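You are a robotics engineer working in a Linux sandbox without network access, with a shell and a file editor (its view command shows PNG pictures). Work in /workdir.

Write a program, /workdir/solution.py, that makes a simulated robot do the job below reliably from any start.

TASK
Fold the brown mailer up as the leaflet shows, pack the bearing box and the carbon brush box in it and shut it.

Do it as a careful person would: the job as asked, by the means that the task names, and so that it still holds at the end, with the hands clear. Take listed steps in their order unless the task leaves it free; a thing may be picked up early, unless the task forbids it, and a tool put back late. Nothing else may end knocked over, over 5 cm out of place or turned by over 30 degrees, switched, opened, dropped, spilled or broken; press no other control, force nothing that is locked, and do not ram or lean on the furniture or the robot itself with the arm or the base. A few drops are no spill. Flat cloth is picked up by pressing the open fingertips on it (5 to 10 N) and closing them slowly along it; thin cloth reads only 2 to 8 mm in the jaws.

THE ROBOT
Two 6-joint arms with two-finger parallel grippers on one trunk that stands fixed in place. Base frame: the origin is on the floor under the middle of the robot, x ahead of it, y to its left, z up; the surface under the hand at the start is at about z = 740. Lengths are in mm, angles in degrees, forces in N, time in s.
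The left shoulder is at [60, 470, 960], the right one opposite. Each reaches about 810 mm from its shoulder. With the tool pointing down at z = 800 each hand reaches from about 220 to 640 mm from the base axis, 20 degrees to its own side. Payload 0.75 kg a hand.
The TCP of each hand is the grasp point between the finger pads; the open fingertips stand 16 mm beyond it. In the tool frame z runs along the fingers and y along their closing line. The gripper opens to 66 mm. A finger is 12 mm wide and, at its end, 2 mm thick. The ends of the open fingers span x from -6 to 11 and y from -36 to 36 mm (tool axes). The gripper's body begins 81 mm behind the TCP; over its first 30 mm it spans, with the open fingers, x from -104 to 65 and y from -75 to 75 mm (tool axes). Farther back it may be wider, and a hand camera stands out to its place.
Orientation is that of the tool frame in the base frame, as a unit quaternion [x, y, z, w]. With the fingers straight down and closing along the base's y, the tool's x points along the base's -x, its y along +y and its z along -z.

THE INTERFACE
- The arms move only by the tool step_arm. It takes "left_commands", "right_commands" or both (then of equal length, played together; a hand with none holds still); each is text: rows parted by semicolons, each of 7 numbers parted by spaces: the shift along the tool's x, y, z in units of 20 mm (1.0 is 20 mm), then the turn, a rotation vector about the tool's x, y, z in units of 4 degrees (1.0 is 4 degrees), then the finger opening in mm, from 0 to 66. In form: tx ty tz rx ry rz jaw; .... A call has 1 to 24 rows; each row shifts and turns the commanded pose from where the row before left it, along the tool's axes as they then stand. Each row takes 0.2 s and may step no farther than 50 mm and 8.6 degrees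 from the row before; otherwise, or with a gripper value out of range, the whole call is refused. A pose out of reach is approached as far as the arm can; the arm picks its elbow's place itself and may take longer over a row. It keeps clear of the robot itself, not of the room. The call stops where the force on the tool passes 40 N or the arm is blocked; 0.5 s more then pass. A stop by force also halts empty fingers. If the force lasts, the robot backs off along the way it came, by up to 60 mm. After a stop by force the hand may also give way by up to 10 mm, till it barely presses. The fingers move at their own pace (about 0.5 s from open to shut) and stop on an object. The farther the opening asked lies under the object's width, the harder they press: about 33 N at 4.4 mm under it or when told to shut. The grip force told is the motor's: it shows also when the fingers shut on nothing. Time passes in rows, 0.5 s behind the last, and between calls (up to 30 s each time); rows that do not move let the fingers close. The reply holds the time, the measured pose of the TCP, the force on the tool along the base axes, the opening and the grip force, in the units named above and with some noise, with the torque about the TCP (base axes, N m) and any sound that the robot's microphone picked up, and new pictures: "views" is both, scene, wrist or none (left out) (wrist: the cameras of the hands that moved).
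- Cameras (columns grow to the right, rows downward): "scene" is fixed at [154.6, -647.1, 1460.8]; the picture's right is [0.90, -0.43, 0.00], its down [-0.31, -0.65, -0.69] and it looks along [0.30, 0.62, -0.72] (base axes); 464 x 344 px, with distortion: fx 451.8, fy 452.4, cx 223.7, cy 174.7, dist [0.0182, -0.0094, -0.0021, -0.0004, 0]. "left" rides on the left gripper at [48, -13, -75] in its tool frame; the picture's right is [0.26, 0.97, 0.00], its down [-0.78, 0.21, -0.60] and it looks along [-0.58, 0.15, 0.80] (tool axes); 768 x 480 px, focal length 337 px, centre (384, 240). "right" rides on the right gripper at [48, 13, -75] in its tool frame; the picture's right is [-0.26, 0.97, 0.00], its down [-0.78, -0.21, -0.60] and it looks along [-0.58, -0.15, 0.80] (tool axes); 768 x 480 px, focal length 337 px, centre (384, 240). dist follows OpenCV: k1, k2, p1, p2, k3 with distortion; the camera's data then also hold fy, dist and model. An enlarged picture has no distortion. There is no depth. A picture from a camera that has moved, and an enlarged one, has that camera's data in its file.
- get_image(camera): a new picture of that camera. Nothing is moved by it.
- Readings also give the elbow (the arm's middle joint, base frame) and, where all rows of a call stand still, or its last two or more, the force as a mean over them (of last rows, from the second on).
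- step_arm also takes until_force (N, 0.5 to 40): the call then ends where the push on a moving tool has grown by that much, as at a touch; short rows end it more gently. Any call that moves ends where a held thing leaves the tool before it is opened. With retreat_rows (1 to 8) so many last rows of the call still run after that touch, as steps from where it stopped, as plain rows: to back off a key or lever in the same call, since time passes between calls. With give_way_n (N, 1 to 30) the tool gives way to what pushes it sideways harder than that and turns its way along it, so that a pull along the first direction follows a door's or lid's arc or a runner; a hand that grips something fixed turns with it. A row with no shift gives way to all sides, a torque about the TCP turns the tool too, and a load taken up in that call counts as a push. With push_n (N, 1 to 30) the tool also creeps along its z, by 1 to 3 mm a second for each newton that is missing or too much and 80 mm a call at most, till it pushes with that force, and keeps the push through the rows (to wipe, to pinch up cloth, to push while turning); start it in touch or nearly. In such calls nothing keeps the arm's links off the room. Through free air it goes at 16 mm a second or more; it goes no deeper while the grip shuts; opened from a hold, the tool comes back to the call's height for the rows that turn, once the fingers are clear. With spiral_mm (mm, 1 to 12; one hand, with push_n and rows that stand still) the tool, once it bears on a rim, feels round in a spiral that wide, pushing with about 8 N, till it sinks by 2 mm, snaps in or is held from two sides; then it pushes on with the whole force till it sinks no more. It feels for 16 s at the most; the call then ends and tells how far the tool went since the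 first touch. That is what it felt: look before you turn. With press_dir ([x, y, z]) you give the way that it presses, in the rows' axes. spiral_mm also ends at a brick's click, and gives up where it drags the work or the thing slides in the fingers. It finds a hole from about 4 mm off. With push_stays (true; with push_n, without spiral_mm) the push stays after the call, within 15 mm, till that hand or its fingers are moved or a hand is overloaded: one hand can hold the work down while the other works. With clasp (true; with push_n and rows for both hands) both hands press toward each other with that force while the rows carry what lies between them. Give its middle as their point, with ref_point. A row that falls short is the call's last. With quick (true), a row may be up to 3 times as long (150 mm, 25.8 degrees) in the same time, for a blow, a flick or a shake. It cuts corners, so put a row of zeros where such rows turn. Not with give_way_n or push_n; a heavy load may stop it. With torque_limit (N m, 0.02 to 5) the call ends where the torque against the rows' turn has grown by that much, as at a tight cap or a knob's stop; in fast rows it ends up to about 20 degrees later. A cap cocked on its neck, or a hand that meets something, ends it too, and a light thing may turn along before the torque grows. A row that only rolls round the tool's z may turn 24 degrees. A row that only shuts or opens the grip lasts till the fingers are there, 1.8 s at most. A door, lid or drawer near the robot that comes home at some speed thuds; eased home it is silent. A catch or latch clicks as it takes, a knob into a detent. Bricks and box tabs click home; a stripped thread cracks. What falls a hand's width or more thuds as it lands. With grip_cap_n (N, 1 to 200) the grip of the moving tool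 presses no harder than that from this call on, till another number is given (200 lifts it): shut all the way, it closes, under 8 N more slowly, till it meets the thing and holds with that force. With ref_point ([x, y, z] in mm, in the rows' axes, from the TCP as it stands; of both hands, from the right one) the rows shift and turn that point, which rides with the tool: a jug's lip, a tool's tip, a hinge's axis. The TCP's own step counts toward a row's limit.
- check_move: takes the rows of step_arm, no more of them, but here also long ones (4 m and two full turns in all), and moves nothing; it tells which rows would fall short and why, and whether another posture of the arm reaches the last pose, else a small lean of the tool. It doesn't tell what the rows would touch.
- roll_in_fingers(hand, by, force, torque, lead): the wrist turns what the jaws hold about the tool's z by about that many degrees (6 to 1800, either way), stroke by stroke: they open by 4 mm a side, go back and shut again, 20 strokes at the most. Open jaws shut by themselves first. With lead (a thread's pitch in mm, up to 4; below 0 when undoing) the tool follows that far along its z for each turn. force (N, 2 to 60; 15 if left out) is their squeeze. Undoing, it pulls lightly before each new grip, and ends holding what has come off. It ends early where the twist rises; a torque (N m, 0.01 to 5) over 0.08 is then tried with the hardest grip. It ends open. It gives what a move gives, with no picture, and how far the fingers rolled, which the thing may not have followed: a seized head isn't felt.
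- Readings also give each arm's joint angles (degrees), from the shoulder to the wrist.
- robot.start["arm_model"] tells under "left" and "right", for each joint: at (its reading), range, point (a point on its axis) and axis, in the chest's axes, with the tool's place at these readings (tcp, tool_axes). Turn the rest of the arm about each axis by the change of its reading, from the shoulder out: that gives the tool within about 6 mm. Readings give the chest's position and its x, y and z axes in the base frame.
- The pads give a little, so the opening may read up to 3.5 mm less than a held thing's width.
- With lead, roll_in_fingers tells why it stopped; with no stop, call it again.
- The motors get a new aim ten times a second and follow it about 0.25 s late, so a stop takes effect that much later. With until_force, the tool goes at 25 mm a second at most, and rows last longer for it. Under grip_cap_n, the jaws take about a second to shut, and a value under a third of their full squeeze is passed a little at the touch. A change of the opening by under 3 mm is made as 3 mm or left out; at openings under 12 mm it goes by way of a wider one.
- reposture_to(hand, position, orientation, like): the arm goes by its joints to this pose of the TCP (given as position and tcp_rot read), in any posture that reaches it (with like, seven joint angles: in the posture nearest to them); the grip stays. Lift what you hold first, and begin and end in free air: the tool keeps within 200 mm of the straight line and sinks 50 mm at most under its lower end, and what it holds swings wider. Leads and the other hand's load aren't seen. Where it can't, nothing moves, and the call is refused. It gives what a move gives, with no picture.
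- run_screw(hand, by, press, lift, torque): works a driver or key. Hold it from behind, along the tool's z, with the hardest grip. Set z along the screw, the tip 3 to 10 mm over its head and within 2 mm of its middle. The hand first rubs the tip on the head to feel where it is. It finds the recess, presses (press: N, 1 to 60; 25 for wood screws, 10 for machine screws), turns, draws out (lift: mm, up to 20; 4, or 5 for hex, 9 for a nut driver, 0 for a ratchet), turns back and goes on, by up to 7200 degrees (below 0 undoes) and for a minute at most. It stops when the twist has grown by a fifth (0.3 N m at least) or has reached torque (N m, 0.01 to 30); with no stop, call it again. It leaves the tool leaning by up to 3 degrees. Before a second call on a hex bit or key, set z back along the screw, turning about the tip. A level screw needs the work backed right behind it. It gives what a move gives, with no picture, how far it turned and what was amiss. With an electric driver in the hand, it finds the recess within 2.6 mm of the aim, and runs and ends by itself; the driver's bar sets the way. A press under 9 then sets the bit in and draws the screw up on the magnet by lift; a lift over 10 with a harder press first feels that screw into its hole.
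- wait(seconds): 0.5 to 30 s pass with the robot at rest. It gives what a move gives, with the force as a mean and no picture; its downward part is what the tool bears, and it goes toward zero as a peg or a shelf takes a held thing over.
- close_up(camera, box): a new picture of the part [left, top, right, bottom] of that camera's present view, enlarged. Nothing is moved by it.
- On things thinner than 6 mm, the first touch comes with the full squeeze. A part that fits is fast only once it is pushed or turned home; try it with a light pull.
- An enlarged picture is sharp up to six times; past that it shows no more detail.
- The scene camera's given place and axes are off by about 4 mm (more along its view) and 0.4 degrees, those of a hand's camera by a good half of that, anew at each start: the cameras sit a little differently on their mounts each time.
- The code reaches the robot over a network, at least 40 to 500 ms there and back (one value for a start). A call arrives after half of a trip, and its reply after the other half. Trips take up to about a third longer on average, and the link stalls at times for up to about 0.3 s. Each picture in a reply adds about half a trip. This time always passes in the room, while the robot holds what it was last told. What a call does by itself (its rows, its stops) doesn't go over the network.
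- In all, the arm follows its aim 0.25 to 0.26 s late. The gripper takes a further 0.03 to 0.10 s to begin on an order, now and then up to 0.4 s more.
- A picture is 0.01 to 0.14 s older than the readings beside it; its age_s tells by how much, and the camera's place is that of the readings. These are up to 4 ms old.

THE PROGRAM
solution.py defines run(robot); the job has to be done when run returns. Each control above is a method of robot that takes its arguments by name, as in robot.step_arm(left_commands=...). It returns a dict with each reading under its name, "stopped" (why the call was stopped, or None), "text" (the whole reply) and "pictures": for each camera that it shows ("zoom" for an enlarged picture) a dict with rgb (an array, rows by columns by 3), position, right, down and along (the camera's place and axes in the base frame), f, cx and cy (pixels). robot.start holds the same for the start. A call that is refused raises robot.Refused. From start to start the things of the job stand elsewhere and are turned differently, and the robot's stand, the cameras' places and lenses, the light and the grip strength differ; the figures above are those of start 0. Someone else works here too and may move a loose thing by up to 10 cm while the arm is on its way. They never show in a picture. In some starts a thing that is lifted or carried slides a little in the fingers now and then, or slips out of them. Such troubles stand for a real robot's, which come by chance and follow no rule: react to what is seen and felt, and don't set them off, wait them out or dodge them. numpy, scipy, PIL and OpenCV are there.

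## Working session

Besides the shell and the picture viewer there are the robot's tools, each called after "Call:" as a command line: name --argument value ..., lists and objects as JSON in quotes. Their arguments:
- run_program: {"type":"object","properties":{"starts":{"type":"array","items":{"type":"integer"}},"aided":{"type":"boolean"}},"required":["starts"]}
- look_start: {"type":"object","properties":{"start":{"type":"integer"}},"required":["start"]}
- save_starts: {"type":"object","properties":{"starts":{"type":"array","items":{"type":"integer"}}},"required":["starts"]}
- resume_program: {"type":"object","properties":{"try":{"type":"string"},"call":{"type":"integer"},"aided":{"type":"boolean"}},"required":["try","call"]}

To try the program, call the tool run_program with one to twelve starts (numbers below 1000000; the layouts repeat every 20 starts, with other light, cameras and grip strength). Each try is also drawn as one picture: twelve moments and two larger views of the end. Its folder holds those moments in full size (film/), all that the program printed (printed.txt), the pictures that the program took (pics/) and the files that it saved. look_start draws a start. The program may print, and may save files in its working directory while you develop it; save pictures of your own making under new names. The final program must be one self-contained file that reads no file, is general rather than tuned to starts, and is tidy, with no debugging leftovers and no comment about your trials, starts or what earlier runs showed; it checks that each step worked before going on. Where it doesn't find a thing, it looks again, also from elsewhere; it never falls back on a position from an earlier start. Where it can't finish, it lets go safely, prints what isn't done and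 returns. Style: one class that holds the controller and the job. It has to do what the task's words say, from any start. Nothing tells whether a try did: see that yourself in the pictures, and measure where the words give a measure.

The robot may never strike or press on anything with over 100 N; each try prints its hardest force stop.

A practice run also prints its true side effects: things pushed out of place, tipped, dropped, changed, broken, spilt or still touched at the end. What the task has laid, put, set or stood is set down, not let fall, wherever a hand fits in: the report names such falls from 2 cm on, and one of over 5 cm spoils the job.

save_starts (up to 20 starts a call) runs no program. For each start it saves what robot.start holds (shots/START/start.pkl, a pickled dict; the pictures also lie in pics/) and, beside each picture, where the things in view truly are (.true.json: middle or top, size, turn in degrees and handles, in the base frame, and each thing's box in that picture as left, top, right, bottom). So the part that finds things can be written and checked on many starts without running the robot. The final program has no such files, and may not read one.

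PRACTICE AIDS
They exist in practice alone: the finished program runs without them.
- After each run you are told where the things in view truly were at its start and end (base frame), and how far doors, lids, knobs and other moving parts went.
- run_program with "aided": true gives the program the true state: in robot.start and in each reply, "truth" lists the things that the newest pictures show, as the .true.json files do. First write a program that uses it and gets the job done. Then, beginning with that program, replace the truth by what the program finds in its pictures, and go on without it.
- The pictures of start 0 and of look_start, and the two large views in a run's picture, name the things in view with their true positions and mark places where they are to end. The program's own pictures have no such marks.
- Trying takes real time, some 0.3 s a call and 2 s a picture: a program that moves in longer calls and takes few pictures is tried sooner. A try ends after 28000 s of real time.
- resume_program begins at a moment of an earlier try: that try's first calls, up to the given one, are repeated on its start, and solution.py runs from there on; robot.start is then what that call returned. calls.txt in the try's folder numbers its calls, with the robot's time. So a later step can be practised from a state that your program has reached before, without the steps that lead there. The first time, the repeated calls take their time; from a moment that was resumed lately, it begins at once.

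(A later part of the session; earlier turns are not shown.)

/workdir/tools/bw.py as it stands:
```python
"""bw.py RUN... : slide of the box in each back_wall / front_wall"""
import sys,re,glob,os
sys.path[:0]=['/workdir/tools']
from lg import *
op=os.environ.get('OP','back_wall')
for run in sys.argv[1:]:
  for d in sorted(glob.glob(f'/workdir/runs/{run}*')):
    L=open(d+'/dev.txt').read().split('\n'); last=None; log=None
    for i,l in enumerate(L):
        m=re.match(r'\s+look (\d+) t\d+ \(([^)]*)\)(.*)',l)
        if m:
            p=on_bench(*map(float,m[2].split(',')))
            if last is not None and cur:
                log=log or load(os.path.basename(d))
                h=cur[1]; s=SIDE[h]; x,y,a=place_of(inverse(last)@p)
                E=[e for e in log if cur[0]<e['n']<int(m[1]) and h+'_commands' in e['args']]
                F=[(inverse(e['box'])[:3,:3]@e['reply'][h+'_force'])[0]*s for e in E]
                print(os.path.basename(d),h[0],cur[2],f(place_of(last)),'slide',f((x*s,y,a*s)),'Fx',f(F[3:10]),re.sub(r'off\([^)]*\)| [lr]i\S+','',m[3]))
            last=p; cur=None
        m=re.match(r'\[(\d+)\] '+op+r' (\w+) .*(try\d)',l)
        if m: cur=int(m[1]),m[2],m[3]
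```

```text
truly, at the end (base frame, mm): brown mailer left wall top middle [379.0, 82.0, 796.0], turned to 90.8 degrees (shut 90.0, open 0.0); brown mailer right wall top middle [384.0, -98.0, 796.0], turned to 93.3 degrees (shut 90.0, open 0.0); brown mailer left outer wall middle [379.0, 85.0, 769.0], turned to 89.5 degrees (shut 90.0, open 0.0); brown mailer right outer wall middle [384.0, -102.0, 769.0], turned to 89.5 degrees (shut 90.0, open 0.0); brown mailer left lid wing middle [380.0, 74.0, 774.0], turned to 88.9 degrees (shut 90.0, open 0.0); brown mailer right lid wing middle [384.0, -91.0, 774.0], turned to 88.9 degrees (shut 90.0, open 0.0); brown mailer left inner wall middle [379.0, 78.0, 769.0], turned to 88.4 degrees (shut 90.0, open 0.0); brown mailer right inner wall middle [384.0, -95.0, 769.0], turned to 85.9 degrees (shut 90.0, open 0.0); folded work shorts middle [412.0, 387.0, 764.0], turned -89.0 degrees; folded work shorts middle [403.0, 382.0, 748.0], turned -91.0 degrees; brown mailer lid middle [382.0, -8.0, 794.0], turned to 91.3 degrees (shut 90.0, open 0.0); brown mailer front wall middle [325.0, -10.0, 769.0], turned to 89.3 degrees (shut 90.0, open 0.0); brown mailer tuck flap middle [328.0, -10.0, 768.0], turned to 88.2 degrees (shut 90.0, open 0.0); brown mailer back wall middle [438.0, -7.0, 769.0], turned to 91.0 degrees (shut 90.0, open 0.0); green plug middle [348.0, -568.0, 770.0], turned -90.0 degrees; black plug middle [310.0, -568.0, 770.0], turned -90.0 degrees
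truly, parts that move: brown mailer right inner wall turns from 90 (shut) to 0 (open) degrees: 0 at the start, 0 to 110 on the way, 85.9 at the end; brown mailer right wall top turns from 90 (shut) to 0 (open) degrees: 0 at the start, 0 to 98.2 on the way, 93.3 at the end; brown mailer right outer wall turns from 90 (shut) to 0 (open) degrees: -0 at the start, -4 to 90.6 on the way, 89.5 at the end; brown mailer right back ear turns from 90 (shut) to 0 (open) degrees: 0 at the start, -37.5 to 153.4 on the way, 89.5 at the end; brown mailer left front ear turns from 90 (shut) to 0 (open) degrees: -0 at the start, -29 to 157.4 on the way, 89.5 at the end; brown mailer left outer wall turns from 90 (shut) to 0 (open) degrees: -0 at the start, -6.3 to 90.6 on the way, 89.5 at the end; brown mailer left wall top turns from 90 (shut) to 0 (open) degrees: 0 at the start, 0 to 98.1 on the way, 90.8 at the end; brown mailer left inner wall turns from 90 (shut) to 0 (open) degrees: 0 at the start, 0 to 110.4 on the way, 88.4 at the end
The mailer is folded, packed and shut.

start 56: the program ran to its end; ended at 1381 s after 888 calls; force stops 0; side effects: none; picture: runs/085_start56/film.png
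truly, at the start (base frame, mm): brown mailer middle [341.0, -43.0, 741.0], turned -72.0 degrees; bearing box middle [415.0, 191.0, 749.0], turned -134.0 degrees; brown mailer inside top [345.0, -42.0, 743.0], turned -72.0 degrees; carbon brush box middle [347.0, -306.0, 748.0], turned -175.0 degrees; brown mailer right inner wall middle [398.0, -216.0, 741.0], turned to 0.0 degrees (shut 90.0, open 0.0); brown mailer right wall top middle [389.0, -187.0, 741.0], turned to 0.0 degrees (shut 90.0, open 0.0); brown mailer right outer wall middle [379.0, -158.0, 741.0], turned to -0.0 degrees (shut 90.0, open 0.0); brown mailer right front ear middle [299.0, -178.0, 741.0], turned to -0.0 degrees (shut 90.0, open 0.0); brown mailer right back ear middle [456.0, -126.0, 741.0], turned to 0.0 degrees (shut 90.0, open 0.0); blue plug middle [424.0, -518.0, 770.0], turned -90.0 degrees; brown plug middle [386.0, -518.0, 770.0], turned -90.0 degrees; green plug middle [348.0, -518.0, 770.0], turned -90.0 degrees; brown mailer left outer wall middle [303.0, 71.0, 741.0], turned to -0.0 degrees (shut 90.0, open 0.0); brown mailer left wall top middle [293.0, 101.0, 741.0], turned to 0.0 degrees (shut 90.0, open 0.0); black plug middle [310.0, -518.0, 770.0], turned -90.0 degrees; brown mailer left inner wall middle [283.0, 129.0, 741.0], turned to 0.0 degrees (shut 90.0, open 0.0)
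truly, at the end (base frame, mm): brown mailer left wall top middle [379.0, 82.0, 797.0], turned to 88.9 degrees (shut 90.0, open 0.0); brown mailer right wall top middle [385.0, -99.0, 797.0], turned to 89.8 degrees (shut 90.0, open 0.0); brown mailer left outer wall middle [379.0, 85.0, 769.0], turned to 89.5 degrees (shut 90.0, open 0.0); brown mailer left lid wing middle [379.0, 74.0, 774.0], turned to 89.6 degrees (shut 90.0, open 0.0); brown mailer left inner wall middle [379.0, 78.0, 770.0], turned to 90.4 degrees (shut 90.0, open 0.0); brown mailer right outer wall middle [385.0, -102.0, 769.0], turned to 89.5 degrees (shut 90.0, open 0.0); brown mailer right lid wing middle [385.0, -91.0, 774.0], turned to 89.7 degrees (shut 90.0, open 0.0); brown mailer right inner wall middle [385.0, -95.0, 770.0], turned to 89.4 degrees (shut 90.0, open 0.0); brown mailer lid middle [383.0, -8.0, 794.0], turned to 91.4 degrees (shut 90.0, open 0.0); folded work shorts middle [413.0, 442.0, 764.0], turned -90.0 degrees; brown mailer front wall middle [325.0, -10.0, 769.0], turned to 89.3 degrees (shut 90.0, open 0.0); brown mailer tuck flap middle [328.0, -10.0, 768.0], turned to 88.2 degrees (shut 90.0, open 0.0); green plug middle [348.0, -518.0, 770.0], turned -90.0 degrees; black plug middle [310.0, -518.0, 770.0], turned -90.0 degrees; folded work shorts middle [403.0, 433.0, 748.0], turned -91.0 degrees; brown plug middle [386.0, -518.0, 770.0], turned -90.0 degrees
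truly, parts that move: brown mailer right inner wall turns from 90 (shut) to 0 (open) degrees: 0 at the start, 0 to 110 on the way, 89.4 at the end; brown mailer right wall top turns from 90 (shut) to 0 (open) degrees: 0 at the start, 0 to 98.4 on the way, 89.8 at the end; brown mailer right outer wall turns from 90 (shut) to 0 (open) degrees: -0 at the start, -4.2 to 90.5 on the way, 89.5 at the end; brown mailer right front ear turns from 90 (shut) to 0 (open) degrees: -0 at the start, -27.9 to 156.8 on the way, 89.5 at the end; brown mailer right back ear turns from 90 (shut) to 0 (open) degrees: 0 at the start, -34.7 to 152.9 on the way, 89.5 at the end; brown mailer left outer wall turns from 90 (shut) to 0 (open) degrees: -0 at the start, -0.2 to 90.6 on the way, 89.5 at the end; brown mailer left wall top turns from 90 (shut) to 0 (open) degrees: 0 at the start, -0.1 to 97.8 on the way, 88.9 at the end; brown mailer left inner wall turns from 90 (shut) to 0 (open) degrees: 0 at the start, 0 to 108.7 on the way, 90.4 at the end
The mailer is folded, packed and shut.
```

```bash
cd /workdir; cp -r src /tmp/src085; cat > tools/dl.sh <<'E'
#!/bin/bash
grep -v errors /workdir/runs/$1/dev.txt | cut -c1-140 | sed 's/ off([^)]*)//' | paste -sd' ' | sed 's/ \[/\n[/g; s/   */ /g' | cut -c1-${2:-200}
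E
chmod +x tools/dl.sh; tools/dl.sh 085_start43; tools/dl.sh 085_start48 | tail -9; for d in runs/085_*; do echo $d $(grep -E '^\[.*try[1-9]' $d/dev.txt | awk '{print $2}' | uniq -c | awk '{printf "%s:%s ",$2,$1}'); done
```

```text
[0] calibrate try0 look 75 t89 (406,-137,-92)
[75] choose_sites try0 lead right look 93 t110 (405,-137,-92)
[93] make_room bearing box try0 bearing box (519,160,75) off (1.6,-0.8,0.3) age 0 look 121 t147 (405,-137,-92)
[121] make_room bearing box try1 bearing box (541,189,-0) off (0.2,-0.7,0.9) age 0 look 129 t158 (405,-137,-92)
[129] make_room carbon brush box try0 carbon brush box (517,-420,28) off (0.1,1.8,0.4) age 0 look 143 t172 (406,-137,-92)
[143] drag try0 look 164 t202 (354,-10,-90)
[164] start_back B try0 look 198 t247 (350,-9,-91) B17/?
[198] start_side left li try0 look 231 t294 (348,-13,-93) li17/19
[231] start_side right ri try0 look 266 t342 (348,-6,-93) ri23/22
[266] drag try0 look 283 t368 (385,-29,-102)
[283] start_front F try0 look 312 t404 (386,-30,-102) F10/?
[312] start_front F try1 look 345 t451 (387,-32,-103) ROCKED F33/33
[345] front_wall left F try0 look 381 t510 (388,-34,-104) F89/88
[381] lift_lid right B try0 look 411 t564 (388,-31,-103) B35/?
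[411] back_wall right B try0 look 443 t623 (402,-24,-95) B30/? rbe-50/-0 rw1/40
[443] shift try1 look 464 t649 (387,-29,-101) rbe-50/-0 rw1/40
[464] back_wall right B try1 look 497 t710 (397,-23,-96) F74/? B94/? lbe-36/? rw9/35
[497] shift try0 look 518 t737 (385,-12,-89) F88/? rw20/35
[518] ears left lfe lbe try0 look 562 t814 (385,-17,-90) lfe67/89 lbe93/89 rw26/35
[562] ears right rfe rbe try0 look 607 t894 (385,-13,-89) B74/? rfe86/91 rbe87/88 rw41/53
[607] side_wall left lo lt li try0 634 stopped in row 4 (left hand): the force on the tool passed its limit at 40 N (the readings are from after the stop); the commanded p PRINT Trouble: a move was st
[647] side_wall left lo lt li try1 look 690 t1018 (394,-9,-96) B82/? lo52/52 lt34/34 li160/70 rw45/53
[690] shift try2 look 712 t1047 (387,-12,-88) li160/70 rw48/53
[712] side_wall left lo lt li try2 740 stopped in row 4 (left hand): the force on the tool passed its limit at 40 N (the readings are from after the stop); the commanded p PRINT Trouble: a move was st
[755] side_wall left lo lt li try3 REFUSED reposture_to (36,16,0,111,14,48,-146) it found no way there; nothing moved look 802 t1180 (386,-15,-89) lo52/52 lt30/32 li79/78 PRINT Stopped, as bending the
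[853] side_wall right ro rt ri try0 885 click, click look 899 t1465 (380,2,-89) lt98/90 ro88/? rt95/81 ri91/?
[899] lock_side right try0 look 918 t1494 (378,-0,-89) lt96/89 rt96/91 packed? bearing box False truly (-389.3,48.0,178.8) bearing box (419,390,-0) off (-0.3,-1.3,-0.3) age 0
[918] <lambda> try0 look 942 t1533 (378,0,-89) lt96/89 rt96/91 packed? bearing box True truly (-27.8,3.2,-89.3) bearing box (382,29,2) off (-0.6,-1.2,0.5) age 0 packed? carbon brush box False truly (2
[942] <lambda> try0 look 966 t1571 (378,1,-89) lt96/89 rt97/91 packed? carbon brush box True truly (36.2,7.4,89.8) carbon brush box (387,-37,91) off (1.4,-2.6,0.5) age 0
[966] tuck T try0 984 stopped in row 8 (right hand): the held thing left the tool; the commanded pose is now the measured one look 1000 t1642 (378,1,-89) T60/62 lt96/89 rt96/91
[1000] wing right rw try0 look 1032 t1701 (378,0,-89) lt96/89 rt96/91 rw74/90
[1032] wing right rw try1 look 1064 t1761 (378,0,-89) lt96/89 rt96/91 rw77/90
[1064] wing right rw try2 look 1095 t1820 (378,1,-89) lt96/89 rt96/91 rw76/92
[1095] wing right rw try3 look 1127 t1880 (378,1,-89) lt96/89 rt96/91 rw75/92 PRINT Stopped, as bending the right wing didn't work. Not done: shutting the lid. cpu 27 time 1880.2 calls 1127
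runs/085_start40 make_room:1 start_side:1 <lambda>:1
runs/085_start41 make_room:1 start_side:2 start_front:1 side_wall:1 <lambda>:1
runs/085_start42 make_room:1 start_side:1 start_front:1 <lambda>:1
runs/085_start43 make_room:1 start_front:1 shift:1 back_wall:1 side_wall:1 shift:1 side_wall:2
runs/085_start44 make_room:2
runs/085_start45 make_room:2 start_side:1
runs/085_start46 make_room:1 start_front:1 <lambda>:1
runs/085_start48 make_room:2 start_front:2 drag:1 start_front:2 drag:1 start_front:2 drag:1 start_front:1 wing:3
runs/085_start49 make_room:1 <lambda>:1 shift:1 wing:1
runs/085_start52 make_room:2 start_front:1
runs/085_start54 make_room:1 start_side:2 start_front:3 drag:1 start_front:1
runs/085_start56 make_room:1 start_front:1
```

```bash
cd /workdir; python3 tools/bw.py 085 | cut -c1-120
```

```text
085_start40 r try0 (392,-29,-102) slide (-1,-0,-0) Fx (1,2,-3,-3,5,-0,2)   B90/? lbe-24/?
085_start41 l try0 (391,29,-78) slide (-0,0,-0) Fx (-1,0,-3,-4,-2,-3,1)   B87/?
085_start42 r try0 (395,-27,-102) slide (-2,1,-0) Fx (2,-0,-2,-4,5,2,2)   B89/? lbe-22/?
085_start43 r try0 (388,-31,-103) slide (-10,12,8) Fx (0,3,-0,-3,-3,4,3)   B30/? rbe-50/-0 rw1/40
085_start43 r try1 (387,-29,-101) slide (-8,9,5) Fx (5,0,-1,1,3,1,1)   F74/? B94/? lbe-36/? rw9/35
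085_start44 l try0 (391,28,-77) slide (-1,1,1) Fx (0,0,-3,-3,-3,-1,1)   B88/?
085_start45 r try0 (389,-31,-102) slide (-0,1,-0) Fx (2,2,-0,-3,3,1,1)   B90/? lbe-23/?
085_start46 r try0 (396,-24,-101) slide (0,-1,0) Fx (2,1,-4,-3,5,2,2)   B91/? lfe-1/-18 lbe-25/?
085_start48 l try0 (395,29,-79) slide (-0,0,0) Fx (1,0,-3,-3,3,-2,1)   B91/? rbe-24/?
085_start49 r try0 (388,-27,-101) slide (-1,1,1) Fx (0,1,-3,-4,6,-1,3)   B90/? lbe-22/?
085_start52 l try0 (393,31,-79) slide (0,-1,0) Fx (1,1,-2,-3,-2,-4,2)   B89/? rfe-2/-26 rbe-20/?
085_start54 r try0 (393,-29,-102) slide (1,0,-0) Fx (2,1,-4,-3,-3,-3,3)   B88/?
085_start56 r try0 (395,-25,-103) slide (0,0,-0) Fx (2,-1,-2,-3,-3,-6,2)   B87/?
```

```bash
cd /workdir; python3 tools/lg.py 085_start43 613 635 | cut -c1-110; n=$(grep -m1 'passed its limit' runs/085_start41/dev.txt | awk '{print $1}'); tools/dl.sh 085_start41 330 | grep -A2 -m1 side_wall;  python3 tools/lg.py 085_start41 $((n-9)) $n | cut -c1-110;  n=$(grep -m1 'click' runs/085_start44/dev.txt | awk '{print $1}'); python3 tools/lg.py 085_start44 $((n-12)) $n | cut -c1-110
```

```text
613 902 step r(27,-25,18) e(-1.4,0.3,1.1) F(0,-1,1) p(0,0,0) j0/0.0 g20  
614 902 step r(29,-26,16) e(0.6,-1.2,-0.8) F(-1,-0,2) p(0,0,0) j0/0.0 g19  
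615 903 step r(28,-24,17) e(0.5,0.5,0.2) F(4,-3,1) p(0,0,0) j0/0.0 g19  
616 905 step r(27,-23,7) e(-0.8,2.4,2.2) F(2,-1,1) p(0,0,0) j0/0.0 g20  
617 906 step r(29,-23,5) e(0.8,1.5,0.4) F(-10,7,18) p(0,0,-20) j0/0.0 g19  
618 907 step r(29,-24,5) e(1.0,1.5,0.4) F(-10,8,22) p(0,0,-24) j0/0.0 g19  
619 908 step r(29,-24,5) e(1.1,1.5,0.4) F(-9,6,23) p(0,0,-26) j0/0.0 g20  
620 910 repo l(-199,-3,93) e(-0.0,-0.3,0.2) F(-2,-3,1) p(0,0,0) j66/66.1 g0  
621 912 step l(-175,-3,17) e(-0.1,-0.4,0.9) F(-3,-3,2) p(0,0,0) j66/66.1 g0  
622 914 step l(-173,-2,15) e(-4.5,0.3,-1.0) F(-7,-3,2) p(0,0,0) j66/66.1 g1  
623 915 step l(-155,-5,48) e(-1.8,-0.4,-1.0) F(-2,-0,-2) p(0,0,0) j60/59.4 g0  
624 917 step l(-127,-7,78) e(-3.1,0.8,-2.1) F(-5,-3,1) p(0,0,0) j40/40.6 g1  
625 919 step l(-87,-9,94) e(-1.4,1.1,0.7) F(-6,-3,2) p(0,0,0) j26/25.8 g0  
626 922 step l(-45,-9,89) e(-0.4,0.8,2.6) F(-5,-3,2) p(0,0,0) j26/25.5 g0  
627 926 step l(-208,-16,57) e(-0.3,-0.4,-0.1) F(-0,0,1) p(0,0,0) j66/66.1 g0  
628 927 step l(-194,-15,30) e(-1.3,0.5,1.1) F(-4,-2,4) p(0,0,0) j66/65.8 g0  
629 929 step l(-161,-13,50) e(-0.7,-0.2,-0.5) F(-3,-3,2) p(0,0,0) j66/65.8 g0  
630 932 step l(-125,-11,60) e(0.4,-0.5,0.5) F(-3,-3,2) p(2,-0,-1) j66/65.8 g0  
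631 933 step l(-120,-12,59) e(-1.5,-1.3,-1.4) F(-8,-2,5) p(4,0,-8) j66/65.2 g0  
632 935 step l(-115,-12,56) e(-5.2,-1.1,-1.0) F(-7,-3,13) p(2,-0,-13) j66/65.5 g0  
633 936 step l(-111,-11,54) e(-8.9,0.1,5.0) F(-18,-12,22) p(-3,0,-10) j66/64.1 g0  
634 938 step l(-109,-9,53) e(-10.5,2.5,18.5) F(-4,-2,8) p(-4,0,-5) j66/65.2 g0 stopped in row 4 (left hand): t
635 938 step r(33,-23,5) e(5.3,1.8,0.6) F(-2,5,25) p(0,0,-26) j0/0.0 g19  
[652] side_wall left lo lt li try0 675 stopped in row 4 (left hand): the force on the tool passed its limit at 40 N (the readings are from after the stop); the commanded p PRINT Trouble: a move was stopped: stopped in row 4 (left hand): the force on the tool passed its limit at 40 N (the readings are from after look 689 t974 (38
[689] side_wall left lo lt li try1 716 click, click look 729 t1032 (401,6,-97) B88/? lo89/90 lt95/82 li91/97
[729] shift try0 look 752 t1060 (384,-2,-88) lt95/82 li91/97
666 937 step l(-86,-10,93) e(-0.2,-0.2,-0.2) F(-5,-3,1) p(0,0,0) j26/26.5 g0  
667 940 step l(-45,-10,87) e(-0.2,0.0,0.7) F(-4,-2,1) p(0,0,0) j26/26.2 g0  
668 944 step l(-207,-16,55) e(-0.2,-0.7,-1.8) F(0,1,2) p(0,0,0) j66/65.9 g0  
669 945 step l(-193,-16,30) e(-0.0,-0.4,0.3) F(-3,-2,4) p(0,0,0) j66/65.8 g0  
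670 947 step l(-161,-15,48) e(-0.6,-1.7,-2.8) F(-3,-2,1) p(0,0,0) j66/65.9 g0  
671 950 step l(-125,-13,56) e(0.3,-2.1,-2.8) F(-4,-2,2) p(2,-0,-1) j66/65.8 g0  
672 951 step l(-123,-13,56) e(-4.2,-1.7,-4.3) F(-12,-5,8) p(4,-0,-8) j66/64.5 g0  
673 952 step l(-118,-12,56) e(-7.6,-1.2,-1.4) F(-16,-8,17) p(2,-0,-13) j66/64.3 g0  
674 954 step l(-112,-12,51) e(-10.3,-0.6,2.5) F(-18,-12,22) p(-3,-0,-10) j66/63.7 g0  
675 955 step l(-107,-8,51) e(-8.4,3.5,15.6) F(-1,1,5) p(-4,-0,-5) j66/65.9 g0 stopped in row 4 (left hand): th
578 966 step l(-160,-13,50) e(0.5,0.1,-0.9) F(-4,-2,1) p(0,0,0) j66/65.6 g0  
579 968 step l(-125,-11,59) e(0.3,-0.0,-0.8) F(-5,-3,3) p(2,0,-1) j66/65.4 g0  
580 970 step l(-122,-11,58) e(-3.6,0.1,-1.8) F(-10,-4,7) p(4,-0,-8) j66/64.7 g0  
581 972 step l(-116,-11,53) e(-5.6,-0.2,-4.1) F(-8,-1,10) p(2,-0,-13) j66/65.2 g0  
582 973 step l(-107,-11,42) e(-5.0,0.2,-6.3) F(-1,-1,5) p(-3,0,-10) j66/65.9 g1  
583 975 step l(-104,-11,30) e(-5.2,0.5,-5.2) F(-2,-2,3) p(-4,-0,-5) j66/65.9 g1  
584 976 step l(-99,-10,24) e(-3.4,1.4,-3.2) F(-3,-3,4) p(-4,0,-3) j66/65.8 g0  
585 978 step l(-86,-11,18) e(-4.5,0.4,-3.8) F(-3,-3,1) p(-3,-0,-3) j48/47.9 g0  
586 979 step r(32,-26,5) e(3.9,-0.6,0.5) F(5,-3,9) p(0,0,-15) j0/0.0 g26  
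587 981 step l(-85,-10,17) e(-0.4,0.9,1.5) F(-2,-4,4) p(-3,-0,-1) j26/26.3 g1  
588 982 step l(-89,-8,17) e(-2.6,3.3,2.4) F(-0,3,0) p(0,0,0) j3/8.4 g23  
589 984 step l(-88,-8,17) e(1.3,2.7,2.0) F(8,6,-1) p(0,0,2) j3/11.1 g32  
590 986 step l(-91,-10,16) e(-0.6,1.3,0.8) F(-6,-3,11) p(0,0,-10) j3/8.7 g24  click, click
```

```bash
cd /workdir; wc -l src/*
```

```text
  274 src/1_head.py
  175 src/2_see.py
  315 src/3_arms.py
  136 src/4_sight.py
  526 src/5_job.py
  101 src/dev_hooks.py
 1527 total
```

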